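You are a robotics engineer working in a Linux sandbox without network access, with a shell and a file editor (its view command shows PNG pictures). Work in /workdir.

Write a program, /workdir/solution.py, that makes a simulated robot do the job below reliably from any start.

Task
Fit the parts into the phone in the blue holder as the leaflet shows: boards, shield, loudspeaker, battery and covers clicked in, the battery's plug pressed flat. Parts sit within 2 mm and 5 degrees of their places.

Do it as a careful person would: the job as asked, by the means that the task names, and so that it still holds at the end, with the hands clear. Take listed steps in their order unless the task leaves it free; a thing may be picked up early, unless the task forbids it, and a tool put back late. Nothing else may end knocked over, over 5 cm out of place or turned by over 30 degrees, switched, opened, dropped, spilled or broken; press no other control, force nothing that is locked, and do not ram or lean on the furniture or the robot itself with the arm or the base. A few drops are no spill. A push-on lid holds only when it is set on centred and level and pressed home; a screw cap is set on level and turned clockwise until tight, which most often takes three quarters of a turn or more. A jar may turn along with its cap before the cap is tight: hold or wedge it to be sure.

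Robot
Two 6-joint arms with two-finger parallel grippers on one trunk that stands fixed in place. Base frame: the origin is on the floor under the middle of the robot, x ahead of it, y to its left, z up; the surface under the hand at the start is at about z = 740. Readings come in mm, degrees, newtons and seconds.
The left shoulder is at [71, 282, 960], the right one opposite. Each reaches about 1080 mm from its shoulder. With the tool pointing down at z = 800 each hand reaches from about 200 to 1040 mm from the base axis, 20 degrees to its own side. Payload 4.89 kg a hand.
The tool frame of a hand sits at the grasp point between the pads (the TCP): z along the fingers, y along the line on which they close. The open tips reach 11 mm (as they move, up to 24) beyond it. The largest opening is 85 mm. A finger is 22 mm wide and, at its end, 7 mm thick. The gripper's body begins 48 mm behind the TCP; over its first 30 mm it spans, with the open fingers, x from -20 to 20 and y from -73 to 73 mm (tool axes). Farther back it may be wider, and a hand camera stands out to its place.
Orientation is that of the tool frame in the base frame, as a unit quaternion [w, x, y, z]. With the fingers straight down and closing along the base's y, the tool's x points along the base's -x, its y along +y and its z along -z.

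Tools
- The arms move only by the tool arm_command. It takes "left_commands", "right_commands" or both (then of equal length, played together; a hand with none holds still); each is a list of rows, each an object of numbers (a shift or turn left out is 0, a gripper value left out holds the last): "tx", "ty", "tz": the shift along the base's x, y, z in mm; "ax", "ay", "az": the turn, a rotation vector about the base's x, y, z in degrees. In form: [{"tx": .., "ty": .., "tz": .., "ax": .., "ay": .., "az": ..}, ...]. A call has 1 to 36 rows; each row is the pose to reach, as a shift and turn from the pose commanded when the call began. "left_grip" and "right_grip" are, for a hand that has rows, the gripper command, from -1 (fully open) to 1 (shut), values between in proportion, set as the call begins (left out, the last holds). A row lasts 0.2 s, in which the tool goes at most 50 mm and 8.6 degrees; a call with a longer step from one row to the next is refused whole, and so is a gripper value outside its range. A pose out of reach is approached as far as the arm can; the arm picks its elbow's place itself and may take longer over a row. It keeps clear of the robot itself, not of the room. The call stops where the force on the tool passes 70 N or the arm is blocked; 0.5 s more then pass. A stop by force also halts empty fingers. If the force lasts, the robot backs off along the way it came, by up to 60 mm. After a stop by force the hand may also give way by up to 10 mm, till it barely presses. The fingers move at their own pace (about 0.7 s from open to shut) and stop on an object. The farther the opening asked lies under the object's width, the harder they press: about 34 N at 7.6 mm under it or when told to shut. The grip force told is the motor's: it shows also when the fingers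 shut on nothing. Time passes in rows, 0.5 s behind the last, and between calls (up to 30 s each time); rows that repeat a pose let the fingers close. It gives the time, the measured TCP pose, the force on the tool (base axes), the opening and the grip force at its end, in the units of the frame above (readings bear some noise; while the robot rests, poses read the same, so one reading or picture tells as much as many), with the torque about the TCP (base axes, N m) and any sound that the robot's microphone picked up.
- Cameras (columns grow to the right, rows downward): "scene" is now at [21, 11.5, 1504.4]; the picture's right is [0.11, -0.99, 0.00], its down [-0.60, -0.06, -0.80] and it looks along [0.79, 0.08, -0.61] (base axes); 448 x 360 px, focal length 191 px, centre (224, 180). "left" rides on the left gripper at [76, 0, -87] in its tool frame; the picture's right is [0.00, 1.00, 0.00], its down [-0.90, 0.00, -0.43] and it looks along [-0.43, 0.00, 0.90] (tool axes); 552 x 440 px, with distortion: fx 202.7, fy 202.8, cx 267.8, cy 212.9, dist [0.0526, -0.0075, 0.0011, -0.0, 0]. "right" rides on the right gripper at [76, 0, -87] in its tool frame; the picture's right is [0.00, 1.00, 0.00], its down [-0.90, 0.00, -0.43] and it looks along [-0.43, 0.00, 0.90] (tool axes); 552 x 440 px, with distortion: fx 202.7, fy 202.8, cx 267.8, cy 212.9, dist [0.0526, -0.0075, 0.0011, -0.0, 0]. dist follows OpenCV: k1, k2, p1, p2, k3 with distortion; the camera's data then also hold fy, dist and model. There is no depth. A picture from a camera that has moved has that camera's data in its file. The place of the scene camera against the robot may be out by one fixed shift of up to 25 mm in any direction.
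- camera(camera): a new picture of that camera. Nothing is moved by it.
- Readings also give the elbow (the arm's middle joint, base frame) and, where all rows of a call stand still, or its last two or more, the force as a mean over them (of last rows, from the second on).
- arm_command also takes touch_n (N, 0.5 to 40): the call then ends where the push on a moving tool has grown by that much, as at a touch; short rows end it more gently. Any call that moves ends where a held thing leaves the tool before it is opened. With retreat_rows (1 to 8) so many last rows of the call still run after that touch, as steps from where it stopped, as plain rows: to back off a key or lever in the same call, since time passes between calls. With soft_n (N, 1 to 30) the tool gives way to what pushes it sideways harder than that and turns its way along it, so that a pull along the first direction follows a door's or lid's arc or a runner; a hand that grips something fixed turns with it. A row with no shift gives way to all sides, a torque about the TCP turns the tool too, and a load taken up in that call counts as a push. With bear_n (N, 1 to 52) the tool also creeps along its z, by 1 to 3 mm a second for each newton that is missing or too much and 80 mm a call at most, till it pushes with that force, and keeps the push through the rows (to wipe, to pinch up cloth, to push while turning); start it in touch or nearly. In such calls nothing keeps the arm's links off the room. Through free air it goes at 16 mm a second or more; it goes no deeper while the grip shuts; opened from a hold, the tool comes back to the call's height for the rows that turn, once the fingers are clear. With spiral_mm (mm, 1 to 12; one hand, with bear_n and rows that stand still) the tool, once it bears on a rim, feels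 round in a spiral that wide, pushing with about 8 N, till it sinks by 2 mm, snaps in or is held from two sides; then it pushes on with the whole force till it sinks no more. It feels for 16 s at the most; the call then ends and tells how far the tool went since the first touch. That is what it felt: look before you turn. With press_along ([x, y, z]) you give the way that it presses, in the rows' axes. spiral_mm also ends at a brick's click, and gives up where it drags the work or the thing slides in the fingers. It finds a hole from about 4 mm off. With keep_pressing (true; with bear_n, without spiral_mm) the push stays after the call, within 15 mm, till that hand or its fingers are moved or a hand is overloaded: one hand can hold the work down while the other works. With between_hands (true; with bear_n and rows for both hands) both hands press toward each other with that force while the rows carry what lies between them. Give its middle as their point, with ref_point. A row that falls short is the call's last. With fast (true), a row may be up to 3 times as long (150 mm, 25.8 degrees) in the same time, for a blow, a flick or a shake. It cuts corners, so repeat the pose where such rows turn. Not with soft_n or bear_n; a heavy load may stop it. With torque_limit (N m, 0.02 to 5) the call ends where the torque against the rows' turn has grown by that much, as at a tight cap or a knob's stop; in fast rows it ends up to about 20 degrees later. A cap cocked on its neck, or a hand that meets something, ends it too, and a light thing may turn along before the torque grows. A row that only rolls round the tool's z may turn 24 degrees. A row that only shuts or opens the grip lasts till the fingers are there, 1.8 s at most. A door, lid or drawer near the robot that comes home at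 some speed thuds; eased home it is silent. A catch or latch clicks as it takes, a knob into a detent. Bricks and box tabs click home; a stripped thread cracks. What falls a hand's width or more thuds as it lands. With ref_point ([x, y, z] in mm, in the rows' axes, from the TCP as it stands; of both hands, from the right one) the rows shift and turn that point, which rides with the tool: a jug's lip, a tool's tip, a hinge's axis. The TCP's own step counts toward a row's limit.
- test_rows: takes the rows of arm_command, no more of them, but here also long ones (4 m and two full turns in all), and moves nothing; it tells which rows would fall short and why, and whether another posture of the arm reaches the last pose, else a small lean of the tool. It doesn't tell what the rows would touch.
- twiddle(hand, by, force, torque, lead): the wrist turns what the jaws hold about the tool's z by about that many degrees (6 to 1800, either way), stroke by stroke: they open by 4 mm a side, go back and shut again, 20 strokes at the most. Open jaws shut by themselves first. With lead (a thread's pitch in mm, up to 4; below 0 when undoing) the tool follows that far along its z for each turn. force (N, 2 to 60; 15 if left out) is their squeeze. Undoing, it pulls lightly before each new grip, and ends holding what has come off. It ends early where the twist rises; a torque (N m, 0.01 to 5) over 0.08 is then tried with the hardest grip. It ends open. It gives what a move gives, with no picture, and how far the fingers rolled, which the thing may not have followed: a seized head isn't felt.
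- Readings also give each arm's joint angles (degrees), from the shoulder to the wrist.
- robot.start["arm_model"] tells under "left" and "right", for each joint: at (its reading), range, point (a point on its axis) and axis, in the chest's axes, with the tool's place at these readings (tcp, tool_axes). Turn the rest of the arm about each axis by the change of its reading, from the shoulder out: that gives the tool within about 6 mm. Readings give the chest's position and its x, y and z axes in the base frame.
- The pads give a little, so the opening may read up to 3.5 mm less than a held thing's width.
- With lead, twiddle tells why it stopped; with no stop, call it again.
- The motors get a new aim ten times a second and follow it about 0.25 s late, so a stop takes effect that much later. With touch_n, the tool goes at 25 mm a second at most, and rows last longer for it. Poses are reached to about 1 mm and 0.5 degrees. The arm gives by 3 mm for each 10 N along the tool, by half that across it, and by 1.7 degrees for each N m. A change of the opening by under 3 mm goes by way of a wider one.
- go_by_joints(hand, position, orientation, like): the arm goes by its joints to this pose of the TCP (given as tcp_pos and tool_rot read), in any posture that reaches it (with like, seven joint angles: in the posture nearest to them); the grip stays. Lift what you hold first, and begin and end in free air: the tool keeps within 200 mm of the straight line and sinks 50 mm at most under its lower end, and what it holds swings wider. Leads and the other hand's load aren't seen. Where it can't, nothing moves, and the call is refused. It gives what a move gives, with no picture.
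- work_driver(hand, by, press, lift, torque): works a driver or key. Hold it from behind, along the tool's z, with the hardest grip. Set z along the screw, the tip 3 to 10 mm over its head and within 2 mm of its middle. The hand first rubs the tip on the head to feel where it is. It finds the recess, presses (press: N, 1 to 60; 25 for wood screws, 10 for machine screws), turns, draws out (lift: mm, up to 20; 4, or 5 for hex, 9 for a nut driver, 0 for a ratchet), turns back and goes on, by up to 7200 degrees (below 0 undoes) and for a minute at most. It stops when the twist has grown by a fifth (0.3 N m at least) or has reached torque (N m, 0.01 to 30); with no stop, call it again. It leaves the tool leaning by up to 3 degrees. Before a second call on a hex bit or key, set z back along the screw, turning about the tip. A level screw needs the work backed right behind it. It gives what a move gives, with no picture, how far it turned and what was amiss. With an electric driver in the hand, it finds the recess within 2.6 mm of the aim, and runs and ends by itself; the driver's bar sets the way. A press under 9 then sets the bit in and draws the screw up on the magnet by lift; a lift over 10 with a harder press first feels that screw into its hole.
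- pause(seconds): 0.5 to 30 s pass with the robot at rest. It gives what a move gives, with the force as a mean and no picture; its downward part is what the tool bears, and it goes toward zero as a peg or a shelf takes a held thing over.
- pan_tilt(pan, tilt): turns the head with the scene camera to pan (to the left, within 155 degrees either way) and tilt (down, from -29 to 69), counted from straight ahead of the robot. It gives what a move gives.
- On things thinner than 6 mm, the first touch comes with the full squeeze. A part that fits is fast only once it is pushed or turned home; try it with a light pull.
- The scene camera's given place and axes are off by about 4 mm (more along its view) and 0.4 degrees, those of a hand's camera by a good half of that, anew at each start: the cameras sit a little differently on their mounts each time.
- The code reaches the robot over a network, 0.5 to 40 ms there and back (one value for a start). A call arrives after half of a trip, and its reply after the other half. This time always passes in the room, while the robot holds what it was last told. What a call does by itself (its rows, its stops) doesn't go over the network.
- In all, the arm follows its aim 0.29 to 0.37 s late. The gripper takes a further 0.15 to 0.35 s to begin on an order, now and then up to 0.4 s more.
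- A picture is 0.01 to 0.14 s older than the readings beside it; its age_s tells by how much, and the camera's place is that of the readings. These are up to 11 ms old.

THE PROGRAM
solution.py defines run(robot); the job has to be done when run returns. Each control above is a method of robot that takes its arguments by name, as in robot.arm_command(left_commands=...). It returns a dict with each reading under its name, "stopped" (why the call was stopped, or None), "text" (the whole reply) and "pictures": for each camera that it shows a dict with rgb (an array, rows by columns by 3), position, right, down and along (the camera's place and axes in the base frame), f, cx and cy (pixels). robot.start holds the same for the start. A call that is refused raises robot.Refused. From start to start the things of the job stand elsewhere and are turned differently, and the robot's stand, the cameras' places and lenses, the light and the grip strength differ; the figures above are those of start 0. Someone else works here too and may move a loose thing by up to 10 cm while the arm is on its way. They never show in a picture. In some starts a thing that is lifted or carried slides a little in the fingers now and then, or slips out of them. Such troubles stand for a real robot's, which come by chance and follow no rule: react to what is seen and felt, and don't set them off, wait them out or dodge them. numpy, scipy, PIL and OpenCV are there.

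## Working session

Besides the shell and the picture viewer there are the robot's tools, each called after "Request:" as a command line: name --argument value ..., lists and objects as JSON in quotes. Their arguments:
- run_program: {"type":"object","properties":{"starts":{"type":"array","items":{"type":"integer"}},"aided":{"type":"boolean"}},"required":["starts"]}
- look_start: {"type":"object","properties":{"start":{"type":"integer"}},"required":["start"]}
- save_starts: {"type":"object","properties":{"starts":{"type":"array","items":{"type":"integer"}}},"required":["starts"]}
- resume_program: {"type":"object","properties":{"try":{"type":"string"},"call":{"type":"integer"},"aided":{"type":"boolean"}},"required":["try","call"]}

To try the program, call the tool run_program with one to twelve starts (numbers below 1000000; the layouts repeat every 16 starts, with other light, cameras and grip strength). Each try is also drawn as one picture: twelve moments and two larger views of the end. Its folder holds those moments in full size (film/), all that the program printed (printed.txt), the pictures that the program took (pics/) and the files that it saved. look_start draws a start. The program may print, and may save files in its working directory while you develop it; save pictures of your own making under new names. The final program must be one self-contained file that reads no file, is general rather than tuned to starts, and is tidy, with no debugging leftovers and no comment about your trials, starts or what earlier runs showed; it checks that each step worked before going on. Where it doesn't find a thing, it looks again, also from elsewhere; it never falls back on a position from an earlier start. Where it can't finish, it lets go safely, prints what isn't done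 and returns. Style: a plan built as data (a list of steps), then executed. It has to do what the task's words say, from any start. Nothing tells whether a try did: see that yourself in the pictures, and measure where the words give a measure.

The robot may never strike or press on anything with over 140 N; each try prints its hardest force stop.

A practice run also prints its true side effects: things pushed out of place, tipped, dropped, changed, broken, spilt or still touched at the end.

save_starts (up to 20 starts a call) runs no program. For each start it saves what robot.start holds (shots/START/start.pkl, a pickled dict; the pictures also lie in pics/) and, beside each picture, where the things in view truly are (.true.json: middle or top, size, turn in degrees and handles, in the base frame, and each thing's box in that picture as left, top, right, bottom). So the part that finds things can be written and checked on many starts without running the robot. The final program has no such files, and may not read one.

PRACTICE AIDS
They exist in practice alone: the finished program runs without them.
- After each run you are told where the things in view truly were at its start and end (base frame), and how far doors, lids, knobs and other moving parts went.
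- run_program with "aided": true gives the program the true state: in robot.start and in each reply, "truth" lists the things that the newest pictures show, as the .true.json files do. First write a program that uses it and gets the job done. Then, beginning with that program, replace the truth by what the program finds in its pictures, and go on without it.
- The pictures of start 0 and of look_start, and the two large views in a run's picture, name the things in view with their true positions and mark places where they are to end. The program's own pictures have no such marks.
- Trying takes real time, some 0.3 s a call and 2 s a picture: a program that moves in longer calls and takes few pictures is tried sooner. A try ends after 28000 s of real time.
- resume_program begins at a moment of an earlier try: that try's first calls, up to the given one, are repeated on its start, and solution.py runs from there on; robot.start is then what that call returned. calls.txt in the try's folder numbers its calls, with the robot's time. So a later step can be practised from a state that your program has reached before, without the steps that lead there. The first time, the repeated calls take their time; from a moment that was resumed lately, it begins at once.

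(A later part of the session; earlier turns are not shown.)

```bash
cd /workdir && sed -n 900,1415p solution.py
```

```text
                choices += [Push(cost + rank, hand, start, end, rise > -0.5) for rank, hand in enumerate(self.hands)
                            if bite > 0.4 and hand.reaches(start) and hand.reaches(end)]
        return min(choices, key=lambda choice: choice.cost, default=None)

    def slid(self, pose, goal):
        """How the part will lie once pushed to a goal: level on even ground, else as it lies now."""
        underside = carry(goal, self.part.underside)
        if tilt_of(pose) > 1 and np.ptp(self.relief.under(underside)) > 2:
            return frame(goal[:3, 3], pose[:3, :3])
        return up(goal, min(0.5, self.relief.rise(underside)))

    def freeing(self, pose):
        """Pushes that slide the part on, never uphill, each with the cost of the grasp that follows it."""
        level = shift(*pose[:3, 3]) @ turn(z=yaw_of(pose))
        for side in range(0, 360, 90):
            span, width = self.part.extent(side)
            way = (level @ turn(z=side))[:3, 0]
            front = carry(pose @ turn(z=side), [(span / 2 - 1, y, self.part.body.base)
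                                                for y in np.linspace(1.5 - width / 2, width / 2 - 1.5, 20)])
            lowest = front[:, 2].max()
            for length in range(2, 48, 2):
                ground = self.relief.under(front + length * way).max()
                if ground > lowest + 1.2:
                    break
                lowest = min(lowest, ground)
                if length in (4, 8, 14, 22, 32, 46):
                    goal = shift(*length * way) @ level
                    push = self.push(pose, goal)
                    if push and gap(push.tool, push.end)[:3] @ way > 1:
                        grasp = self.grasp(self.slid(pose, goal))
                        then = grasp.cost + length / 15 if grasp else 30 - length / 15
                        yield push._replace(cost=push.cost + 2 + then)

    def by_corners(self, pose):
        """Ways to get the part away from a wall by its corners, as if it were a box square to the phone."""
        twist = wrap(yaw_of(inv(self.home) @ pose), 90)
        length, width = np.ptp(outline(self.part.body) @ turn(z=twist)[:2, :2], axis=0)
        box = replace(self.part, blocks=(self.part.body._replace(length=length, width=width),), period=180)
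        planner, pose = replace(self, part=box, home=self.spare @ turn(z=90)), pose @ turn(z=-twist)
        return [move._replace(cost=move.cost + 3) for move in (planner.grasp(pose), *planner.freeing(pose)) if move]

    def best(self, pose):
        """What to do next about a part that is not at its place: a grasp or a push."""
        seen = inv(self.home) @ pose
        choices = [self.grasp(pose)]
        if norm(seen[:2, 3]) < 9 and abs(yaw_of(seen)) < 15:
            push = self.push(pose, self.home, 0.7 if self.part.clicks else 1.5)
            choices.append(push and push._replace(cost=push.cost - 4))
        if all(choice is None or choice.cost > 3.5 for choice in choices):
            choices += self.freeing(pose)
        if all(choice is None or choice.cost > 7 for choice in choices):
            choices += self.by_corners(pose)
        if not any(choices):
            raise Trouble("it lies where the fingers cannot get at it")
        return min(filter(None, choices), key=lambda choice: choice.cost)


# ---------------------------------------------------------------- the job

SURE, LIKELY = 0.22, 0.08       # likenesses
ATTEMPTS = 24
WORK_AREA = (180, 350)          # half its depth and half its width
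LOOKOUTS = ((760, 0), (850, -60), (650, 0), (760, 250), (760, -250))
STATIONS = ((-50, -30), (20, 70), (-70, 170), (-60, 290), (40, 210))    # ahead of and beside the phone
CALIBRATION = ((0, 0, 70), (-75, 0, 30), (-25, 22, 35), (25, 0, 30), (75, 0, 30))   # spin, lean, height
ROLL = shift(0, WIDEST / 2, tip_length(WIDEST)) @ turn(x=4) @ shift(0, -WIDEST / 2, -tip_length(WIDEST))

Sighting = namedtuple("Sighting", "likeness stance pose")


class Job:
    """What is known about the bench, and the steps that work on it."""

    def __init__(self, robot):
        self.hands = [Hand(robot, "left"), Hand(robot, "right")]
        self.hand = None
        self.holder = None      # the pose of the holder and of the phone in it
        self.overview = {}      # each hand's first views of the bench
        self.boards = []
        self.posts = {}         # where each part lay at first
        self.waiting = {}       # the parts that are still there
        self.last_seen = None   # where the part being fitted is thought to be
        self.fitted = []

    def use(self, hand):
        """Makes a hand the one at work, with the other one out of the way."""
        if hand is not self.hand:
            self.hand = None
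            next(other for other in self.hands if other is not hand).park()
            hand.move(shift(660, 100 * hand.outward, BENCH_HEIGHT + 190) @ pointing(), step=45, rest=2)
            hand.trim(1)
            self.hand = hand
        return hand

    def hands_for(self, point):
        """Both hands, the one on the side of a point first; over the phone, the one at work."""
        aside = point[1] - self.holder[1, 3]
        return sorted(self.hands, key=lambda hand: -hand.outward * aside - 220 * (hand is self.hand))

    def reach_over(self, site, opening, least_lean=0):
        """Takes a hand that gets to a site, and tells its pose there."""
        for hand in self.hands_for(site[:3, 3]):
            pose = hand.over(site, opening, least_lean)
            if pose is not None:
                self.use(hand)
                return pose
        raise Trouble("it is out of reach")

    def home(self, part):
        return self.holder @ shift(*part.place)

    def over_holder(self, pose):
        return outside(HOLDER[0], (inv(self.holder) @ pose)[:3, 3]) < 0

    def lies_true(self, part, pose, slack):
        """Whether a part lies well enough to be pressed.

        A pocket squares a part by itself, and touch tells best if one without catches is in.
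        """
        seen = inv(self.home(part)) @ pose
        limits = (2, 35, 12) if not part.clicks else (1.4, 5, 8) if part in POCKETED else (1.4, 5, 3.6)
        return np.all((norm(seen[:2, 3]), tilt_of(seen), abs(yaw_of(seen))) < slack * np.array(limits))

    def relief(self, *more):
        """All that the fingers have to keep clear of."""
        return Relief([*self.boards, (self.holder, SHELL),
                       *((pose, (post(part),)) for part, pose in self.posts.items()),
                       *((pose, part.blocks + part.spurs) for part, pose in self.waiting.items()),
                       *((self.home(part), part.blocks) for part in self.fitted), *more])

    # ------------------------------------------------------------ looking

    def find_phone(self):
        """Looks for the blue holder from one lookout after another."""
        hand = self.use(self.hands[0])
        for x, y in LOOKOUTS:
            view = hand.look_from(hand.towards(shift(x, y, BENCH_HEIGHT + 200), WIDEST, 15))
            for pose, length, width in patches([view], shift(x, y, BENCH_HEIGHT - BENCH), 350,
                                               lambda red, green, blue: (blue > 1.4 * red) & (blue > green)):
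                if abs(length - HOLDER[0].length) < 25 and abs(width - HOLDER[0].width) < 25:
                    self.holder = fit([view], HOLDER, pose, scales=(4, 2))[0]
                    return
        raise Trouble("the blue holder is not in sight")

    def calibrate(self, side):
        """Measures the phone, and on it the mount, the sharpness and the colours of a hand's camera."""
        hand = self.use(next(hand for hand in self.hands if hand.side == side))
        middle = self.holder[:3, 3] + (0, 25 * hand.outward, 0)
        site = shift(*middle) @ turn(z=np.degrees(np.arctan2(*(middle - hand.root)[1::-1])) / 2)
        views = [hand.look_from(hand.towards(site @ shift(30, 0, height), WIDEST, lean, spin))
                 for spin, lean, height in CALIBRATION]
        pose, _ = fit_mount(views, HOLDER, self.holder, FLAT, (4, 2))
        pose, _ = max((fit(views, EMPTY_PHONE, pose @ turn(z=yaw), scales=(2,)) for yaw in (0, 180)),
                      key=lambda found: found[1])
        pose, match = fit_mount(views, EMPTY_PHONE, pose, FLAT, (2, 1))
        if match < 0.8:
            raise Trouble("the holder does not show an empty phone")
        self.holder = moved(pose, gap(pose, self.holder) / 2) if self.overview else pose
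        hand.mount, hand.blur = views[0].mount, views[0].blur
        ends = carry(pose, np.hstack([grid((14, 34), 2) + (x, 0, 4) for x in (-60, -48, 64)]))
        hand.cast = np.median(np.vstack([colours[seen] for colours, seen in
                                         (view.sample(ends) for view in views)]), 0) / GREY
        self.overview[hand] = self.survey(hand)

    def survey(self, hand, ahead=0, aside=0):
        """Views of the phone and of the bench on a hand's side of it."""
        self.use(hand)
        sites = [shift(*self.holder[:3, 3]) @ shift(x + ahead, (y + aside) * hand.outward, 100) for x, y in STATIONS]
        return [hand.look_from(hand.towards(site, WIDEST)) for site in sites]

    def plane(self, level):
        """The middle of the work area, at some height in the phone's axes."""
        return shift(*self.holder[:3, 3]) @ shift(-60, 0, level)

    def candidates(self, part, views, levels):
        """The poses at which a part seems to lie, leaving out those of other parts."""
        others = [self.home(other) for other in self.fitted] + list(self.waiting.values())
        return [pose for score, pose in spot(views, part, [self.plane(level) for level in levels], WORK_AREA, 4, 1.2)
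                if score > -0.1 and all(norm(gap(other, pose)[:2]) > 3 for other in others)]

    def find_parts(self):
        """Notes the boards and the parts on them. One that is missed is searched for when its turn comes."""
        views = sum(self.overview.values(), [])
        boards = patches(views, self.plane(BOARD), np.add(WORK_AREA, 50),
                         lambda red, green, blue: (blue > 0.85 * red) & (red > 0.87 * blue) & (green > 0.9 * GREY))
        self.boards = [(pose, (Block(0, 0, length, width, 0, 0, 0),)) for pose, length, width in boards
                       if 150 < width and length < 240]
        for part in PARTS:
            for pose in [pose for pose in self.candidates(part, views, (POST,)) if not self.over_holder(pose)][:1]:
                self.posts[part] = self.waiting[part] = pose

    def inspect(self, shapes, point, views):
        """Looks closely for any of a part's stances near a point, each time from two more sides."""
        opening, aside = min(WIDEST, shapes[0].body.length + 40), point[1] - self.holder[1, 3]
        site = shift(point[0] - 8, self.holder[1, 3] + np.clip(aside, -310, 310), BENCH_HEIGHT + 40)
        above = self.reach_over(site, opening)
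        inward = -np.sign(aside) if abs(aside) > 110 else self.hand.outward
        poses = [self.hand.towards(site @ shift(11, 70 * inward, 5), opening), above]
        if views:
            poses = [self.hand.towards(site @ shift(50, 0, 5), opening, 0, spin) for spin in (0, 80 * inward)]
        views += [self.hand.look_from(pose, opening) for pose in poses]
        return max((self.measure(shape, point, views) for shape in shapes),
                   key=lambda seen: seen.likeness + min(seen.likeness, 0.2) * (seen.stance in PARTS))

    def measure(self, part, point, views):
        """The best sighting of a part, in one stance, near a point."""
        relief = self.relief()
        ground = relief.under(point + grid(16, 2))
        heights = np.arange(ground.min(), max(ground.max(), self.holder[2, 3]) + 5, 2.4)
        score, pose = locate(views, part, point, heights)
        if tilt_of(pose) < 0.1:
            score, pose = refine(views, part, spot(views, part, [self.resting(part, pose, relief)], 4, 1, 0.8)[0][1])
        if part not in PARTS:       # a rim can look like an overturned part, but then mostly aslant or afloat
            score -= tilt_of(pose) / 120 + max(0, -1 - relief.rise(carry(pose, part.underside))) / 20
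        elif not part.clicks and norm(gap(pose, self.home(part))[:2]) < 5:
            score, pose = max((score, pose), *(refine(views, part, self.home(part) @ seat, 0.02)
                                               for seat in seats(part)), key=lambda found: found[0])
        yaw = yaw_of(inv(self.holder) @ pose)
        return Sighting(score, part, pose @ turn(z=wrap(yaw, part.period or 1) - yaw))

    def resting(self, part, pose, relief):
        """Brings the pose of a level part to the height of what it most likely lies on."""
        rises = [relief.rise(carry(pose, points)) for points in (part.underside, (0, 0, part.body.base))]
        if norm(gap(pose, self.home(part))[:2]) < 2.5:
            rises.insert(0, gap(pose, self.home(part))[2] + AJAR * part.clicks)
        elif not self.over_holder(pose):
            rises.insert(0, self.holder[2, 3] + POST - pose[2, 3])
        rise = next((rise for rise in rises if -1.3 < rise < 2), min(rises, key=abs))
        return up(pose, rise) if rise > -5 else pose

    def strays(self, part, hand, views):
        """The points at which the bench has changed most, other than by the work done."""
        points = grid(WORK_AREA, 1)
        change = changes(self.overview[hand], views, self.plane(0), points)
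        points = carry(self.plane(0), points)
        for other, pose in [*self.posts.items(), *((other, self.home(other)) for other in self.fitted)]:
            if other not in self.waiting:
                change[outside(other.body, carry(inv(pose), points)) < 5] = 0
        change = cv2.GaussianBlur(change, (0, 0), part.body.width / 4)
        for _ in range(2):
            point = points[np.unravel_index(change.argmax(), change.shape)]
            change[norm(points - point, axis=2) < 1.5 * part.body.width] = 0
            yield point

    def guesses(self, part, troubled):
        """Where to look for a part, where it was last and then all over: point, credit and stances."""
        if self.last_seen is not None:
            yield self.last_seen[:3, 3], 0.15, stances(part) if troubled else (part,)
        first, second = sorted(self.hands, key=lambda hand: hand is not self.hand)
        for hand, ahead, aside in ((first, 0, 0), (first, -50, -40), (second, 0, 0)):
            views = self.survey(hand, ahead, aside)
            if not ahead:
                yield from ((point, 0.05, stances(part)) for point in self.strays(part, hand, views))
            yield from ((pose[:3, 3], 0, (part,)) for pose in self.candidates(part, views, (BENCH, BOARD, 0, DECK)))

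    def find(self, part, doubts):
        """Tells how and where a part lies. Doubts are poses at which the fingers did not find it."""
        best = Sighting(LIKELY, None, None)
        for point, credit, shapes in self.guesses(part, bool(doubts)):
            if all(hand.over(shift(*point), WIDEST) is None for hand in self.hands):
                continue
            views = []
            for again in (False, True):
                score, stance, pose = self.inspect(shapes, point, views)
                misses = sum(norm(gap(pose, doubt)[:2]) < 3 for doubt in doubts)
                seen = Sighting(score + credit - 0.05 * misses, stance, pose)
                if seen.likeness > SURE and (again or stance is part and not misses):
                    return seen
                if seen.likeness < -0.05:
                    break
            best = max(best, seen, key=lambda found: found.likeness)
        if best.pose is None:
            raise Trouble("it is not in sight")
        return best

    # ------------------------------------------------------------ handling

    def pick(self, part, pose, grasp):
        """Takes a part up. Returns its pose in the tool's axes.

        Where it barely fits between the fingers, one comes down first and closes up to it.
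        """
        hand, span = self.use(grasp.hand), grasp.grip.span
        opening, snug = min(WIDEST, span + ROOM), span + ROOM > WIDEST
        target = grasp.tool @ shift(y=2.5) @ ROLL if snug else grasp.tool
        hand.hover(target, opening, (1, 0.7, 1))
        if hand.touch(up(target, -3 * grasp.grounded)):
            if gap(target, hand.pose)[2] > 1.3:
                raise Trouble("the fingers meet something on the way down")
            hand.move(up(hand.aim, 0.7 if snug else -1))
        elif not grasp.grounded:
            hand.settle(target, (1.2, 1.2, 0.4), hop=(0.7, 0.7, 2))
        if snug:
            level = hand.aim @ inv(ROLL) @ shift(y=-4)
            hand.move(level @ ROLL, level @ ROLL, level, step=1.5, rest=2)
        else:
            hand.set_opening(span + 2, rest=2)
        hand.set_opening(span - np.interp(span, (10, 20, 50, 84), (2.5, 4, 5, 8)))
        if not hand.holding or abs(hand.opening - span) > 1:
            hand.set_opening(opening)
            raise Trouble("the fingers did not close on it")
        held = frame((inv(hand.pose) @ pose)[:3, 3] * (1, 0, 1), inv(grasp.grip.tool)[:3, :3])
        hand.move(up(hand.aim, max(10, self.holder[2, 3] + 14 - pose[2, 3])), step=6, rest=2)
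        return self.in_hand(part, held)

    def in_hand(self, part, held):
        """Looks where a part sits along the pads, which centre and square it."""
        view = self.hand.look()
        expected = view.tool @ held
        seen, match = fit([view], part.blocks, expected, (0, 1), (1,))
        if not self.hand.holding:
            raise Trouble("it is not in the fingers")
        if match < 0.5 or norm(gap(expected, seen)) > 1.6:
            return held
        return frame((inv(view.tool) @ seen)[:3, 3] * (1, 0, 1), held[:3, :3])

    def put(self, part, held, grasp):
        """Carries a part low over the clearest ground, and lets it go just over its goal."""
        hand, span = self.hand, grasp.grip.span
        loose = [other for other in self.fitted if not other.clicks]
        relief = self.relief(*((up(self.home(other), 1.2), other.blocks) for other in loose))

        def load(tool):
            return carry(tool, np.r_[finger_points(span, 6), carry(held, part.underside - (0, 0, 0.5))])

        def release_pose(goal):
            return up(goal @ inv(held), relief.rise(load(goal @ inv(held))) + 0.7)

        start, end = (hand.aim @ held)[:3, 3], grasp.goal[:3, 3]
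        corners = [end] + list(self.holder[:3, 3] + grid((40, 200), 20).reshape(-1, 3) - (120, 0, 0))
        corner, highest = relief.way(start, end, corners, part)
        release, self.last_seen = release_pose(grasp.goal), None
        hand.move(*(up(tool, highest + 5 - load(tool)[:, 2].min())
                    for tool in (hand.aim, shift(*corner - end) @ release, release)), step=25, rest=3)
        if not hand.holding:
            raise Trouble("it left the fingers")
        self.last_seen = grasp.goal

        view = hand.look()
        sunk, match = fit([view], part.blocks, view.tool @ held, (2,), (1,))
        if match > 0.5 and gap(view.tool @ held, sunk)[2] < -1:
            held = inv(view.tool) @ sunk
        seen, match = fit([view], HOLDER, self.holder, scales=(1,))
        drift = gap(grasp.goal, seen @ inv(self.holder) @ grasp.goal)
        release = release_pose(moved(grasp.goal, drift / 2) if match > 0.8 and norm(drift) < 1.5 else grasp.goal)
        hand.trim(0.4)
        hand.move(release, step=3, rest=1)
        hand.settle(release, (0.3, 0.3, 0.6))
        hand.set_opening(min(WIDEST, span + 4))
        hand.move(up(hand.aim, 8), step=4)

    def push(self, pose, push):
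        """Slides a part along with the shut fingertips."""
        hand = self.use(push.hand)
        hand.hover(push.tool, 0, (0.5, 0.5, 0.6))
        if not hand.touch(up(push.tool, -1 * push.grounded)) and push.grounded:     # the ground is further on
            hand.settle(up(push.tool, 0.3), (1.2, 1.2, 0.3), hop=(0.7, 0.7, 2))
        height, way = gap(push.tool, hand.aim)[2], gap(push.tool, push.end)[:3]
        if height > 1.3:
            raise Trouble("the fingers do not get down behind it")
        start = hand.aim
        hand.touch(up(push.end, height), force=4)
        self.last_seen = shift(*gap(start, hand.aim)[:3] - 3 * way / norm(way)) @ pose
        back = shift(*-1.5 * way / norm(way)) @ hand.aim
        hand.move(back, back, up(back, 9), step=3)

    def press(self, part, pose):
        """Presses a part that lies at its place down with the shut fingertips. Tells if it is home.

        One without catches is felt on the side on which it may ride on the rim of its pocket.
        """
        seen = inv(self.home(part)) @ pose
        aside = 0 if part.clicks else np.clip(seen[1, 3] / 9 - seen[1, 2], -0.2, 0.2) * part.body.width
        middle = self.home(part) @ shift(3 * (part is CHARGING_BOARD), aside, part.top)
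        seated = self.reach_over(middle @ turn(z=90), 0, 20)
        hand = self.hand
        hand.hover(seated, 0, (0.8, 0.6, 2))
        if not hand.touch(up(seated, -3)):
            raise Trouble("there is nothing to press")
        for push in (3, 5):
            hand.move(up(hand.aim, -push), step=1, rest=2)
            height = gap(seated, hand.pose)[2]
            if self.clicked() or not part.clicks:
                break
        hand.ease_off(seated)
        if not part.clicks and height < -0.7:
            raise Trouble("its pocket feels empty")
        return self.clicked() if part.clicks else height < 0.45

    def clicked(self):
        return any("snap" in hand.sounds for hand in self.hands)

    def let_go(self):
        """Sets down whatever the hand at work holds, and lifts the fingers away."""
        hand = self.hand
        if hand is None:
            return
        if hand.holding:
            hand.touch(up(hand.aim, -40))
            hand.set_opening(min(WIDEST, hand.opening + 6))
        hand.move(up(hand.aim, 10), step=4)

    # ------------------------------------------------------------ the steps

    def fit_part(self, part):
        """Looks where a part lies and does what that calls for, till the part is home."""
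        tried, doubts, presses = [], [], 0
        self.last_seen = self.waiting.pop(part, None)
        for hand in self.hands:
            hand.sounds = ""
        for _ in range(ATTEMPTS):
            _, stance, pose = self.find(part, doubts)
            self.last_seen = pose
            if not tried and part in self.posts and norm(gap(pose, self.posts[part])[:3]) < 25:
                self.posts[part] = pose
            slack = (min(1.3, 0.95 + 0.05 * len(tried)), 0.45, 0)[presses]
            presses = presses + 1 if stance is part and self.lies_true(part, pose, slack) else 0
            try:
                if not presses:
                    self.bring_home(stance, pose, tried)
                elif self.press(part, pose):
                    self.fitted.append(part)
                    return
            except Trouble as trouble:
                print(f"The {part.name}: {trouble}. Looking again.")
                doubts.append(pose)
                self.let_go()
        raise Trouble("it does not go into its place")

    def check_part(self, part):
        """Makes sure that the work beside a part without catches has left it in its place."""
        self.fitted.remove(part)
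        self.waiting[part] = self.home(part)
        self.fit_part(part)

    def bring_home(self, part, pose, tried):
        """Moves a part towards its place; an overturned one to the holder's edge, off which it tips over."""
        outward = -np.sign(self.holder[0, 1]) * (HOLDER[0].width / 2 + max(1, part.body.length / 7))
        brink = self.holder @ shift(72, outward, HOLDER[0].face) @ turn(z=90)
        spare = shift(-130) @ up(self.holder, BENCH - part.body.base)
        goal = self.home(part) if part in PARTS else brink
        relief = self.relief((pose, part.spurs))
        move = Planner(part, self.hands_for(pose[:3, 3]), relief, goal, spare, tried).best(pose)
        tried.append(move.tool)
        if isinstance(move, Push):
            self.push(pose, move)
        else:
            self.put(part, self.pick(part, pose, move), move)

    def press_plug(self):
        """Follows the plug's arc down with the shut fingertips, then feels that it lies flat."""
        def site(angle):
            return self.holder @ shift(-31, 7.5, 7.5) @ turn(y=angle) @ shift(-12) @ turn(y=-angle) @ turn(z=90)

        flat = self.reach_over(site(0), 0, 20)
        arc = [site(angle) @ inv(site(0)) @ flat for angle in range(70, -1, -10)]
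        for push in (5, 8, 12):
            self.hand.travel(up(arc[0], 8), 0, rest=4)
            self.hand.move(*arc, up(flat, -push), step=1.2, rest=3)
            height = gap(flat, self.hand.pose)[2]
            self.hand.ease_off(flat)
            if height < 0.2:
                return
        raise Trouble("it does not go flat")

    def clear_hands(self):
        if self.hand is not None:
            self.hand.park()
        self.hand = None


Step = namedtuple("Step", "words action arguments", defaults=[()])


def fitting(*parts):
    return [Step(f"fit the {part.name}", Job.fit_part, (part,)) for part in parts]


def checking(*parts):
    return [Step(f"check the {part.name}", Job.check_part, (part,)) for part in parts]


PLAN = [
    Step("find the phone", Job.find_phone),
    Step("measure the phone with the left camera", Job.calibrate, ("left",)),
    Step("measure the phone with the right camera", Job.calibrate, ("right",)),
    Step("find the parts", Job.find_parts),
    *fitting(FRONT_CAMERA, EARPIECE, WIDE_CAMERA, MAIN_CAMERA, MAIN_BOARD, SHIELD),
    *checking(FRONT_CAMERA, EARPIECE),
    *fitting(MOTOR, CHARGING_BOARD, LOUDSPEAKER),
    *checking(MOTOR),
    *fitting(ANTENNA_COVER, BATTERY),
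    Step("press the battery's plug flat", Job.press_plug),
    *checking(FRONT_CAMERA, EARPIECE, WIDE_CAMERA, MAIN_CAMERA),
    *fitting(MAIN_COVER),
    *checking(WIDE_CAMERA, MAIN_CAMERA),
]


def run(robot):
    """Works through the plan, then takes the hands away."""
    job = Job(robot)
    for number, step in enumerate(PLAN):
        try:
            step.action(job, *step.arguments)
        except (Trouble, robot.Refused) as trouble:
            print(f"Could not {step.words}: {trouble}.")
            print("Not done: " + "; ".join(left.words for left in PLAN[number:]) + ".")
            break
    else:
        print("All parts are fitted and the plug is flat.")
    try:
        job.let_go()
        job.clear_hands()
    except (Trouble, robot.Refused) as trouble:
        print(f"Could not take the hand away: {trouble}.")
```

Request:
run_program --starts '[160,161,162,163,164,165,166,167,168,169,170,171]' --aided false

```text
start 160: the program ran to its end; ended at 905 s after 572 calls; force stops 0; side effects: none; picture: runs/041_start160/film.png
truly, at the start (base frame, mm): main camera middle [699.0, 189.0, 755.0], turned -93.0 degrees; wide camera middle [768.0, 240.0, 755.0], turned -107.0 degrees; front camera middle [690.0, 131.0, 754.0], turned -95.0 degrees; earpiece middle [709.0, 250.0, 754.0], turned -104.0 degrees; vibration motor middle [821.0, 118.0, 754.0], turned -99.0 degrees; main board middle [759.0, 183.0, 754.0], turned -96.0 degrees; copper shield can middle [749.0, 122.0, 752.0], turned -103.0 degrees; charging board middle [870.0, -320.0, 754.0], turned -98.0 degrees; loudspeaker box middle [883.0, -267.0, 754.0], turned -109.0 degrees; yellow-edged phone battery middle [777.0, -280.0, 754.0], turned -101.0 degrees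; main board cover middle [834.0, 197.0, 752.0], turned -102.0 degrees; white antenna cover middle [857.0, -377.0, 752.0], turned -99.0 degrees; battery ribbon plug middle [794.0, -235.0, 761.0], turned to 45.0 degrees (shut 0.0, open 70.0); steel heater tube middle [745.0, 355.0, 789.0], turned -90.0 degrees; battery parts board middle [826.0, -310.0, 746.0], turned -103.0 degrees; new heater middle [805.0, 355.0, 782.0], turned -90.0 degrees
truly, at the end (base frame, mm): main camera middle [789.0, 20.0, 756.0], turned -89.0 degrees; wide camera middle [790.0, 1.0, 756.0], turned -91.0 degrees; charging board middle [820.0, -116.0, 755.0], turned -89.0 degrees; loudspeaker box middle [793.0, -116.0, 756.0], turned -90.0 degrees; yellow-edged phone battery middle [815.0, -59.0, 755.0], turned -90.0 degrees; main board cover middle [823.0, 7.0, 757.0], turned -90.0 degrees; white antenna cover middle [827.0, -116.0, 757.0], turned -90.0 degrees; knurled ring nut middle [670.0, 365.0, 747.0], turned -90.0 degrees; steel heater tube middle [745.0, 355.0, 789.0], turned -90.0 degrees; new heater middle [805.0, 355.0, 782.0], turned -90.0 degrees; heater stand middle [805.0, 355.0, 753.0], turned -90.0 degrees; burnt heater middle [865.0, 355.0, 782.0], turned -90.0 degrees; battery parts board middle [826.0, -310.0, 746.0], turned -103.0 degrees; purple cloth middle [835.0, -628.0, 761.0], its own corners [[761.0, -582.0, 747.0], [826.0, -646.0, 740.0], [792.0, -677.0, 758.0], [861.0, -537.0, 742.0]], 24% lying open; small parts board middle [770.0, 177.0, 746.0], turned -99.0 degrees; red scrap tray middle [815.0, 675.0, 754.0], turned -87.0 degrees
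truly, parts that move: battery ribbon plug turns from 0 (shut) to 70 (open) degrees: 45 at the start, -2 to 45 on the way, -1.8 at the end
All parts are fitted and the plug is flat.

start 161: the program ran to its end; ended at 943 s after 641 calls; force stops 0; side effects: none; picture: runs/041_start161/film.png
truly, at the start (base frame, mm): main camera middle [735.0, 256.0, 755.0], turned -79.0 degrees; wide camera middle [789.0, 324.0, 755.0], turned -93.0 degrees; front camera middle [741.0, 198.0, 754.0], turned -81.0 degrees; earpiece middle [729.0, 318.0, 754.0], turned -90.0 degrees; main board middle [795.0, 266.0, 754.0], turned -82.0 degrees; copper shield can middle [801.0, 204.0, 752.0], turned -89.0 degrees; charging board middle [822.0, -160.0, 754.0], turned -92.0 degrees; loudspeaker box middle [828.0, -106.0, 754.0], turned -103.0 degrees; yellow-edged phone battery middle [724.0, -131.0, 754.0], turned -95.0 degrees; main board cover middle [864.0, 299.0, 752.0], turned -88.0 degrees; white antenna cover middle [815.0, -218.0, 752.0], turned -93.0 degrees; battery parts board middle [777.0, -155.0, 746.0], turned -97.0 degrees; knurled ring nut middle [720.0, 465.0, 747.0], turned -90.0 degrees; steel heater tube middle [795.0, 455.0, 789.0], turned -90.0 degrees; new heater middle [855.0, 455.0, 782.0], turned -90.0 degrees; small parts board middle [807.0, 263.0, 746.0], turned -85.0 degrees
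truly, at the end (base frame, mm): main camera middle [839.0, 120.0, 756.0], turned -90.0 degrees; wide camera middle [839.0, 101.0, 756.0], turned -90.0 degrees; charging board middle [870.0, -16.0, 755.0], turned -90.0 degrees; loudspeaker box middle [843.0, -16.0, 756.0], turned -90.0 degrees; yellow-edged phone battery middle [865.0, 41.0, 755.0], turned -90.0 degrees; main board cover middle [873.0, 107.0, 757.0], turned -90.0 degrees; white antenna cover middle [877.0, -16.0, 757.0], turned -90.0 degrees; steel heater tube middle [795.0, 455.0, 789.0], turned -90.0 degrees; heater stand middle [855.0, 455.0, 753.0], turned -90.0 degrees; small parts board middle [807.0, 263.0, 746.0], turned -85.0 degrees; purple cloth middle [885.0, -528.0, 761.0], its own corners [[811.0, -482.0, 747.0], [876.0, -546.0, 740.0], [842.0, -577.0, 758.0], [911.0, -437.0, 742.0]], 24% lying open; battery parts board middle [777.0, -155.0, 746.0], turned -97.0 degrees
truly, parts that move: battery ribbon plug turns from 0 (shut) to 70 (open) degrees: 45 at the start, -2 to 45 on the way, -2 at the end
All parts are fitted and the plug is flat.

start 162: the program ran to its end; ended at 906 s after 585 calls; force stops 0; side effects: none; picture: runs/041_start162/film.png
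truly, at the start (base frame, mm): main camera middle [669.0, 146.0, 755.0], turned -58.0 degrees; wide camera middle [695.0, 229.0, 755.0], turned -72.0 degrees; front camera middle [695.0, 95.0, 754.0], turned -60.0 degrees; earpiece middle [641.0, 202.0, 754.0], turned -69.0 degrees; vibration motor middle [809.0, 161.0, 754.0], turned -64.0 degrees; main board middle [721.0, 177.0, 754.0], turned -61.0 degrees; copper shield can middle [748.0, 121.0, 752.0], turned -68.0 degrees; charging board middle [825.0, -257.0, 754.0], turned -73.0 degrees; loudspeaker box middle [814.0, -204.0, 754.0], turned -84.0 degrees; yellow-edged phone battery middle [724.0, -261.0, 754.0], turned -76.0 degrees; main board cover middle [774.0, 232.0, 752.0], turned -67.0 degrees; white antenna cover middle [838.0, -314.0, 752.0], turned -74.0 degrees; steel heater tube middle [695.0, 355.0, 789.0], turned -90.0 degrees; new heater middle [755.0, 355.0, 782.0], turned -90.0 degrees; knurled ring nut middle [620.0, 365.0, 747.0], turned -90.0 degrees; small parts board middle [733.0, 179.0, 746.0], turned -64.0 degrees
truly, at the end (base frame, mm): main camera middle [740.0, 20.0, 756.0], turned -90.0 degrees; wide camera middle [739.0, 1.0, 756.0], turned -89.0 degrees; charging board middle [770.0, -116.0, 755.0], turned -91.0 degrees; loudspeaker box middle [743.0, -116.0, 756.0], turned -90.0 degrees; yellow-edged phone battery middle [765.0, -59.0, 755.0], turned -90.0 degrees; main board cover middle [773.0, 7.0, 757.0], turned -90.0 degrees; white antenna cover middle [777.0, -116.0, 757.0], turned -91.0 degrees; knurled ring nut middle [620.0, 365.0, 747.0], turned -90.0 degrees; steel heater tube middle [695.0, 355.0, 789.0], turned -90.0 degrees; new heater middle [755.0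, 355.0, 782.0], turned -90.0 degrees; heater stand middle [755.0, 355.0, 753.0], turned -90.0 degrees; burnt heater middle [815.0, 355.0, 782.0], turned -90.0 degrees; purple cloth middle [785.0, -628.0, 761.0], its own corners [[711.0, -582.0, 747.0], [776.0, -646.0, 740.0], [742.0, -677.0, 758.0], [811.0, -537.0, 742.0]], 24% lying open; battery parts board middle [781.0, -267.0, 746.0], turned -78.0 degrees; red scrap tray middle [765.0, 675.0, 754.0], turned -87.0 degrees; small parts board middle [733.0, 179.0, 746.0], turned -64.0 degrees
truly, parts that move: battery ribbon plug turns from 0 (shut) to 70 (open) degrees: 45 at the start, -2 to 45 on the way, -2 at the end
All parts are fitted and the plug is flat.

start 163: the program ran to its end; ended at 873 s after 537 calls; force stops 0; side effects: none; picture: runs/041_start163/film.png
truly, at the start (base frame, mm): main camera middle [753.0, 135.0, 755.0], turned -83.0 degrees; wide camera middle [812.0, 198.0, 755.0], turned -97.0 degrees; front camera middle [755.0, 77.0, 754.0], turned -85.0 degrees; earpiece middle [752.0, 196.0, 754.0], turned -94.0 degrees; main board middle [813.0, 140.0, 754.0], turned -86.0 degrees; copper shield can middle [815.0, 78.0, 752.0], turned -93.0 degrees; charging board middle [971.0, -359.0, 754.0], turned -85.0 degrees; loudspeaker box middle [971.0, -304.0, 754.0], turned -96.0 degrees; yellow-edged phone battery middle [871.0, -340.0, 754.0], turned -88.0 degrees; main board cover middle [885.0, 168.0, 752.0], turned -92.0 degrees; white antenna cover middle [970.0, -417.0, 752.0], turned -86.0 degrees; knurled ring nut middle [770.0, 315.0, 747.0], turned -90.0 degrees; steel heater tube middle [845.0, 305.0, 789.0], turned -90.0 degrees; small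 parts board middle [825.0, 136.0, 746.0], turned -89.0 degrees; new heater middle [905.0, 305.0, 782.0], turned -90.0 degrees; heater stand middle [905.0, 305.0, 753.0], turned -90.0 degrees
truly, at the end (base frame, mm): main camera middle [890.0, -30.0, 756.0], turned -90.0 degrees; wide camera middle [889.0, -49.0, 756.0], turned -90.0 degrees; charging board middle [920.0, -166.0, 755.0], turned -91.0 degrees; loudspeaker box middle [893.0, -166.0, 756.0], turned -90.0 degrees; yellow-edged phone battery middle [915.0, -109.0, 755.0], turned -90.0 degrees; main board cover middle [923.0, -43.0, 757.0], turned -90.0 degrees; white antenna cover middle [927.0, -166.0, 757.0], turned -90.0 degrees; knurled ring nut middle [770.0, 315.0, 747.0], turned -90.0 degrees; steel heater tube middle [845.0, 305.0, 789.0], turned -90.0 degrees
truly, parts that move: battery ribbon plug turns from 0 (shut) to 70 (open) degrees: 45 at the start, -2 to 45 on the way, -2 at the end
All parts are fitted and the plug is flat.

start 164: the program ran to its end; ended at 904 s after 580 calls; force stops 0; side effects: none; picture: runs/041_start164/film.png
truly, at the start (base frame, mm): main camera middle [729.0, 196.0, 755.0], turned -92.0 degrees; wide camera middle [796.0, 249.0, 755.0], turned -106.0 degrees; front camera middle [721.0, 138.0, 754.0], turned -94.0 degrees; earpiece middle [737.0, 257.0, 754.0], turned -103.0 degrees; vibration motor middle [853.0, 128.0, 754.0], turned -98.0 degrees; main board middle [789.0, 191.0, 754.0], turned -95.0 degrees; copper shield can middle [780.0, 130.0, 752.0], turned -102.0 degrees; charging board middle [906.0, -270.0, 754.0], turned -78.0 degrees; loudspeaker box middle [899.0, -215.0, 754.0], turned -89.0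 degrees; yellow-edged phone battery middle [804.0, -265.0, 754.0], turned -81.0 degrees; main board cover middle [863.0, 207.0, 752.0], turned -101.0 degrees; white antenna cover middle [913.0, -327.0, 752.0], turned -79.0 degrees; steel heater tube middle [795.0, 355.0, 789.0], turned -90.0 degrees; knurled ring nut middle [720.0, 365.0, 747.0], turned -90.0 degrees; new heater middle [855.0, 355.0, 782.0], turned -90.0 degrees; heater stand middle [855.0, 355.0, 753.0], turned -90.0 degrees
truly, at the end (base frame, mm): main camera middle [840.0, 20.0, 756.0], turned -90.0 degrees; wide camera middle [839.0, 1.0, 756.0], turned -90.0 degrees; charging board middle [870.0, -116.0, 755.0], turned -90.0 degrees; loudspeaker box middle [843.0, -116.0, 756.0], turned -90.0 degrees; yellow-edged phone battery middle [865.0, -59.0, 755.0], turned -90.0 degrees; main board cover middle [873.0, 7.0, 757.0], turned -90.0 degrees; white antenna cover middle [877.0, -116.0, 757.0], turned -90.0 degrees; knurled ring nut middle [720.0, 365.0, 747.0], turned -90.0 degrees; steel heater tube middle [795.0, 355.0, 789.0], turned -90.0 degrees; new heater middle [855.0, 355.0, 782.0], turned -90.0 degrees; heater stand middle [855.0, 355.0, 753.0], turned -90.0 degrees; battery parts board middle [861.0, -276.0, 746.0], turned -83.0 degrees; burnt heater middle [915.0, 355.0, 782.0], turned -90.0 degrees; small parts board middle [800.0, 186.0, 746.0], turned -98.0 degrees
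truly, parts that move: battery ribbon plug turns from 0 (shut) to 70 (open) degrees: 45 at the start, -2 to 45 on the way, -2 at the end
All parts are fitted and the plug is flat.

start 165: the program ran to its end; ended at 869 s after 547 calls; force stops 0; side effects: none; picture: runs/041_start165/film.png
truly, at the start (base frame, mm): main camera middle [798.0, 200.0, 755.0], turned -84.0 degrees; wide camera middle [858.0, 262.0, 755.0], turned -98.0 degrees; earpiece middle [798.0, 262.0, 754.0], turned -95.0 degrees; main board middle [858.0, 204.0, 754.0], turned -87.0 degrees; copper shield can middle [858.0, 142.0, 752.0], turned -94.0 degrees; charging board middle [975.0, -271.0, 754.0], turned -64.0 degrees; loudspeaker box middle [955.0, -220.0, 754.0], turned -75.0 degrees; yellow-edged phone battery middle [875.0, -291.0, 754.0], turned -67.0 degrees; main board cover middle [930.0, 230.0, 752.0], turned -93.0 degrees; white antenna cover middle [996.0, -325.0, 752.0], turned -65.0 degrees; knurled ring nut middle [820.0, 365.0, 747.0], turned -90.0 degrees; steel heater tube middle [895.0, 355.0, 789.0], turned -90.0 degrees; small parts board middle [870.0, 200.0, 746.0], turned -90.0 degrees; new heater middle [955.0, 355.0, 782.0], turned -90.0 degrees
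truly, at the end (base frame, mm): main camera middle [939.0, 20.0, 756.0], turned -90.0 degrees; wide camera middle [939.0, 1.0, 756.0], turned -90.0 degrees; charging board middle [970.0, -116.0, 755.0], turned -90.0 degrees; loudspeaker box middle [943.0, -116.0, 756.0], turned -90.0 degrees; yellow-edged phone battery middle [965.0, -59.0, 755.0], turned -90.0 degrees; main board cover middle [973.0, 7.0, 757.0], turned -90.0 degrees; white antenna cover middle [977.0, -116.0, 757.0], turned -90.0 degrees; steel heater tube middle [895.0, 355.0, 789.0], turned -90.0 degrees
truly, parts that move: battery ribbon plug turns from 0 (shut) to 70 (open) degrees: 45 at the start, -2 to 45 on the way, -2 at the end
All parts are fitted and the plug is flat.

start 166: the program ran to its end; ended at 953 s after 619 calls; force stops 0; side effects: none; picture: runs/041_start166/film.png
truly, at the start (base frame, mm): main camera middle [788.0, 123.0, 755.0], turned -90.0 degrees; wide camera middle [854.0, 178.0, 755.0], turned -104.0 degrees; front camera middle [781.0, 66.0, 754.0], turned -92.0 degrees; earpiece middle [794.0, 185.0, 754.0], turned -101.0 degrees; main board middle [848.0, 121.0, 754.0], turned -93.0 degrees; copper shield can middle [841.0, 59.0, 752.0], turned -100.0 degrees; charging board middle [978.0, -315.0, 754.0], turned -73.0 degrees; loudspeaker box middle [967.0, -261.0, 754.0], turned -84.0 degrees; yellow-edged phone battery middle [877.0, -318.0, 754.0], turned -76.0 degrees; main board cover middle [922.0, 139.0, 752.0], turned -99.0 degrees; white antenna cover middle [990.0, -372.0, 752.0], turned -74.0 degrees; battery parts board middle [934.0, -324.0, 746.0], turned -78.0 degrees; empty phone frame middle [915.0,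 -100.0, 754.0], turned -90.0 degrees; knurled ring nut middle [770.0, 315.0, 747.0], turned -90.0 degrees; steel heater tube middle [845.0, 305.0, 789.0], turned -90.0 degrees
truly, at the end (base frame, mm): main camera middle [889.0, -30.0, 756.0], turned -90.0 degrees; wide camera middle [889.0, -50.0, 756.0], turned -90.0 degrees; charging board middle [920.0, -166.0, 755.0], turned -90.0 degrees; loudspeaker box middle [893.0, -166.0, 756.0], turned -90.0 degrees; yellow-edged phone battery middle [915.0, -109.0, 755.0], turned -90.0 degrees; main board cover middle [923.0, -43.0, 757.0], turned -90.0 degrees; white antenna cover middle [927.0, -166.0, 757.0], turned -90.0 degrees; steel heater tube middle [845.0, 305.0, 789.0], turned -90.0 degrees
truly, parts that move: battery ribbon plug turns from 0 (shut) to 70 (open) degrees: 45 at the start, -2 to 45 on the way, -2 at the end
All parts are fitted and the plug is flat.

start 167: the program ran to its end; ended at 893 s after 557 calls; force stops 0; side effects: none; picture: runs/041_start167/film.png
truly, at the start (base frame, mm): main camera middle [666.0, 171.0, 755.0], turned -69.0 degrees; wide camera middle [708.0, 246.0, 755.0], turned -83.0 degrees; front camera middle [681.0, 115.0, 754.0], turned -71.0 degrees; earpiece middle [650.0, 231.0, 754.0], turned -80.0 degrees; main board middle [723.0, 190.0, 754.0], turned -72.0 degrees; copper shield can middle [739.0, 130.0, 752.0], turned -79.0 degrees; charging board middle [809.0, -263.0, 754.0], turned -91.0 degrees; loudspeaker box middle [815.0, -208.0, 754.0], turned -102.0 degrees; yellow-edged phone battery middle [711.0, -234.0, 754.0], turned -94.0 degrees; main board cover middle [786.0, 234.0, 752.0], turned -78.0 degrees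; white antenna cover middle [803.0, -320.0, 752.0], turned -92.0 degrees; knurled ring nut middle [670.0, 365.0, 747.0], turned -90.0 degrees; steel heater tube middle [745.0, 355.0, 789.0], turned -90.0 degrees; battery parts board middle [764.0, -258.0, 746.0], turned -96.0 degrees; small parts board middle [736.0, 189.0, 746.0], turned -75.0 degrees; new heater middle [805.0, 355.0, 782.0], turned -90.0 degrees
truly, at the end (base frame, mm): main camera middle [788.0, 19.0, 756.0], turned -90.0 degrees; wide camera middle [788.0, 0.0, 756.0], turned -89.0 degrees; charging board middle [820.0, -116.0, 755.0], turned -90.0 degrees; loudspeaker box middle [793.0, -116.0, 756.0], turned -90.0 degrees; yellow-edged phone battery middle [815.0, -59.0, 755.0], turned -90.0 degrees; main board cover middle [823.0, 7.0, 757.0], turned -90.0 degrees; white antenna cover middle [827.0, -116.0, 757.0], turned -90.0 degrees; knurled ring nut middle [670.0, 365.0, 747.0], turned -90.0 degrees; steel heater tube middle [745.0, 355.0, 789.0], turned -90.0 degrees; heater stand middle [805.0, 355.0, 753.0], turned -90.0 degrees; battery parts board middle [764.0, -258.0, 746.0], turned -96.0 degrees; small parts board middle [736.0, 189.0, 746.0], turned -75.0 degrees; purple cloth middle [835.0, -628.0, 761.0], its own corners [[761.0, -582.0, 747.0], [826.0, -646.0, 740.0], [792.0, -677.0, 758.0], [861.0, -537.0, 742.0]], 24% lying open; red scrap tray middle [815.0, 675.0, 754.0], turned -87.0 degrees
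truly, parts that move: battery ribbon plug turns from 0 (shut) to 70 (open) degrees: 45 at the start, -2 to 45 on the way, -2 at the end
All parts are fitted and the plug is flat.

start 168: the program ran to its end; ended at 1180 s after 691 calls; force stops 0; side effects: none; picture: runs/041_start168/film.png
truly, at the start (base frame, mm): main camera middle [654.0, 57.0, 755.0], turned -75.0 degrees; wide camera middle [704.0, 128.0, 755.0], turned -89.0 degrees; front camera middle [662.0, 0.0, 754.0], turned -77.0 degrees; earpiece middle [645.0, 119.0, 754.0], turned -86.0 degrees; vibration motor middle [792.0, 27.0, 754.0], turned -81.0 degrees; main board middle [713.0, 70.0, 754.0], turned -78.0 degrees; copper shield can middle [722.0, 9.0, 752.0], turned -85.0 degrees; charging board middle [786.0, -392.0, 754.0], turned -92.0 degrees; loudspeaker box middle [793.0, -338.0, 754.0], turned -103.0 degrees; yellow-edged phone battery middle [689.0, -362.0, 754.0], turned -95.0 degrees; main board cover middle [780.0, 107.0, 752.0], turned -84.0 degrees; white antenna cover middle [779.0, -450.0, 752.0], turned -93.0 degrees; steel heater tube middle [745.0, 255.0, 789.0], turned -90.0 degrees; knurled ring nut middle [670.0, 265.0, 747.0], turned -90.0 degrees; small parts board middle [725.0, 68.0, 746.0], turned -81.0 degrees; battery parts board middle [741.0, -387.0, 746.0], turned -97.0 degrees
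truly, at the end (base frame, mm): main camera middle [789.0, -80.0, 756.0], turned -90.0 degrees; wide camera middle [789.0, -99.0, 756.0], turned -91.0 degrees; charging board middle [820.0, -216.0, 755.0], turned -90.0 degrees; loudspeaker box middle [793.0, -216.0, 756.0], turned -89.0 degrees; yellow-edged phone battery middle [815.0, -159.0, 755.0], turned -90.0 degrees; main board cover middle [823.0, -93.0, 757.0], turned -90.0 degrees; white antenna cover middle [827.0, -216.0, 757.0], turned -89.0 degrees; battery parts board middle [742.0, -387.0, 746.0], turned -97.0 degrees; knurled ring nut middle [670.0, 265.0, 747.0], turned -90.0 degrees; steel heater tube middle [745.0, 255.0, 789.0], turned -90.0 degrees; new heater middle [805.0, 255.0, 782.0], turned -90.0 degrees; red scrap tray middle [815.0, 575.0, 754.0], turned -87.0 degrees; heater stand middle [805.0, 255.0, 753.0], turned -90.0 degrees; burnt heater middle [865.0, 255.0, 782.0], turned -90.0 degrees
truly, parts that move: battery ribbon plug turns from 0 (shut) to 70 (open) degrees: 45 at the start, -2 to 45 on the way, -2 at the end
The main board: stopped in row 16 (left hand): the held thing left the tool. Looking again.
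The white antenna cover: the fingers did not close on it. Looking again.
The white antenna cover: the fingers did not close on it. Looking again.
The white antenna cover: the fingers did not close on it. Looking again.
The white antenna cover: the fingers did not close on it. Looking again.
All parts are fitted and the plug is flat.

start 169: the program ran to its end; ended at 911 s after 582 calls; force stops 0; side effects: none; picture: runs/041_start169/film.png
truly, at the start (base frame, mm): main camera middle [786.0, 235.0, 755.0], turned -74.0 degrees; wide camera middle [835.0, 306.0, 755.0], turned -88.0 degrees; earpiece middle [776.0, 296.0, 754.0], turned -85.0 degrees; main board middle [845.0, 249.0, 754.0], turned -77.0 degrees; copper shield can middle [856.0, 188.0, 752.0], turned -84.0 degrees; charging board middle [924.0, -224.0, 754.0], turned -72.0 degrees; loudspeaker box middle [911.0, -171.0, 754.0], turned -83.0 degrees; yellow-edged phone battery middle [823.0, -230.0, 754.0], turned -75.0 degrees; main board cover middle [911.0, 287.0, 752.0], turned -83.0 degrees; white antenna cover middle [938.0, -281.0, 752.0], turned -73.0 degrees; knurled ring nut middle [770.0, 415.0, 747.0], turned -90.0 degrees; steel heater tube middle [845.0, 405.0, 789.0], turned -90.0 degrees; small parts board middle [857.0, 247.0, 746.0], turned -80.0 degrees; new heater middle [905.0, 405.0, 782.0], turned -90.0 degrees; heater stand middle [905.0, 405.0, 753.0], turned -90.0 degrees
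truly, at the end (base frame, mm): main camera middle [890.0, 70.0, 756.0], turned -90.0 degrees; wide camera middle [889.0, 51.0, 756.0], turned -90.0 degrees; charging board middle [920.0, -66.0, 755.0], turned -90.0 degrees; loudspeaker box middle [893.0, -66.0, 756.0], turned -90.0 degrees; yellow-edged phone battery middle [915.0, -9.0, 755.0], turned -90.0 degrees; main board cover middle [923.0, 57.0, 757.0], turned -90.0 degrees; white antenna cover middle [927.0, -66.0, 757.0], turned -90.0 degrees; knurled ring nut middle [770.0, 415.0, 747.0], turned -90.0 degrees; steel heater tube middle [845.0, 405.0, 789.0], turned -90.0 degrees; new heater middle [905.0, 405.0, 782.0], turned -90.0 degrees; heater stand middle [905.0, 405.0, 753.0], turned -90.0 degrees; small parts board middle [857.0, 248.0, 746.0], turned -80.0 degrees
truly, parts that move: battery ribbon plug turns from 0 (shut) to 70 (open) degrees: 45 at the start, -2 to 45 on the way, -2 at the end
All parts are fitted and the plug is flat.

start 170: the program ran to its end; ended at 954 s after 609 calls; force stops 0; side effects: none; picture: runs/041_start170/film.png
truly, at the start (base frame, mm): main camera middle [769.0, 143.0, 755.0], turned -86.0 degrees; wide camera middle [831.0, 203.0, 755.0], turned -100.0 degrees; front camera middle [768.0, 85.0, 754.0], turned -88.0 degrees; earpiece middle [771.0, 205.0, 754.0], turned -97.0 degrees; main board middle [829.0, 145.0, 754.0], turned -89.0 degrees; copper shield can middle [828.0, 83.0, 752.0], turned -96.0 degrees; charging board middle [861.0, -338.0, 754.0], turned -74.0 degrees; loudspeaker box middle [850.0, -284.0, 754.0], turned -85.0 degrees; yellow-edged phone battery middle [759.0, -339.0, 754.0], turned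 -77.0 degrees; main board cover middle [902.0, 169.0, 752.0], turned -95.0 degrees; white antenna cover middle [872.0, -395.0, 752.0], turned -75.0 degrees; knurled ring nut middle [720.0, 315.0, 747.0], turned -90.0 degrees; steel heater tube middle [795.0, 305.0, 789.0], turned -90.0 degrees; battery parts board middle [816.0, -347.0, 746.0], turned -79.0 degrees; new heater middle [855.0, 305.0, 782.0], turned -90.0 degrees; empty phone frame middle [865.0, -100.0, 754.0], turned -90.0 degrees
truly, at the end (base frame, mm): main camera middle [839.0, -31.0, 756.0], turned -90.0 degrees; wide camera middle [839.0, -49.0, 756.0], turned -90.0 degrees; charging board middle [870.0, -166.0, 755.0], turned -90.0 degrees; loudspeaker box middle [843.0, -166.0, 756.0], turned -90.0 degrees; yellow-edged phone battery middle [865.0, -109.0, 755.0], turned -90.0 degrees; main board cover middle [873.0, -43.0, 757.0], turned -90.0 degrees; white antenna cover middle [877.0, -166.0, 757.0], turned -89.0 degrees; knurled ring nut middle [720.0, 315.0, 747.0], turned -90.0 degrees; steel heater tube middle [795.0, 305.0, 789.0], turned -90.0 degrees; battery parts board middle [816.0, -347.0, 746.0], turned -79.0 degrees; new heater middle [855.0, 305.0, 782.0], turned -90.0 degrees; heater stand middle [855.0, 305.0, 753.0], turned -90.0 degrees; red scrap tray middle [865.0, 625.0, 754.0], turned -87.0 degrees
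truly, parts that move: battery ribbon plug turns from 0 (shut) to 70 (open) degrees: 45 at the start, -2 to 45 on the way, -2 at the end
All parts are fitted and the plug is flat.

start 171: the program ran to its end; ended at 916 s after 570 calls; force stops 0; side effects: none; picture: runs/041_start171/film.png
truly, at the start (base frame, mm): main camera middle [660.0, 156.0, 755.0], turned -90.0 degrees; wide camera middle [726.0, 212.0, 755.0], turned -104.0 degrees; front camera middle [654.0, 99.0, 754.0], turned -92.0 degrees; earpiece middle [666.0, 218.0, 754.0], turned -101.0 degrees; vibration motor middle [786.0, 93.0, 754.0], turned -96.0 degrees; main board middle [720.0, 154.0, 754.0], turned -93.0 degrees; copper shield can middle [714.0, 93.0, 752.0], turned -100.0 degrees; charging board middle [772.0, -348.0, 754.0], turned -65.0 degrees; loudspeaker box middle [753.0, -296.0, 754.0], turned -76.0 degrees; yellow-edged phone battery middle [672.0, -365.0, 754.0], turned -68.0 degrees; main board cover middle [794.0, 173.0, 752.0], turned -99.0 degrees; white antenna cover middle [792.0, -402.0, 752.0], turned -66.0 degrees; steel heater tube middle [695.0, 305.0, 789.0], turned -90.0 degrees; new heater middle [755.0, 305.0, 782.0], turned -90.0 degrees; burnt heater middle [815.0, 305.0, 782.0], turned -90.0 degrees; knurled ring nut middle [620.0, 315.0, 747.0], turned -90.0 degrees
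truly, at the end (base frame, mm): main camera middle [739.0, -30.0, 756.0], turned -90.0 degrees; wide camera middle [739.0, -49.0, 756.0], turned -91.0 degrees; charging board middle [770.0, -166.0, 755.0], turned -90.0 degrees; loudspeaker box middle [743.0, -166.0, 756.0], turned -89.0 degrees; yellow-edged phone battery middle [765.0, -109.0, 755.0], turned -90.0 degrees; main board cover middle [773.0, -43.0, 757.0], turned -90.0 degrees; white antenna cover middle [777.0, -166.0, 757.0], turned -90.0 degrees; knurled ring nut middle [620.0, 315.0, 747.0], turned -90.0 degrees; steel heater tube middle [695.0, 305.0, 789.0], turned -90.0 degrees; battery parts board middle [730.0, -363.0, 746.0], turned -70.0 degrees; new heater middle [755.0, 305.0, 782.0], turned -90.0 degrees; heater stand middle [755.0, 305.0, 753.0], turned -90.0 degrees; burnt heater middle [815.0, 305.0, 782.0], turned -90.0 degrees; red scrap tray middle [765.0, 625.0, 754.0], turned -87.0 degrees; purple cloth middle [785.0, -678.0, 761.0], its own corners [[711.0, -632.0, 747.0], [776.0, -696.0, 740.0], [742.0, -727.0, 758.0], [811.0, -587.0, 742.0]], 24% lying open; small parts board middle [732.0, 149.0, 746.0], turned -96.0 degrees
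truly, parts that move: battery ribbon plug turns from 0 (shut) to 70 (open) degrees: 45 at the start, -2 to 45 on the way, -1.9 at the end
All parts are fitted and the plug is flat.
```

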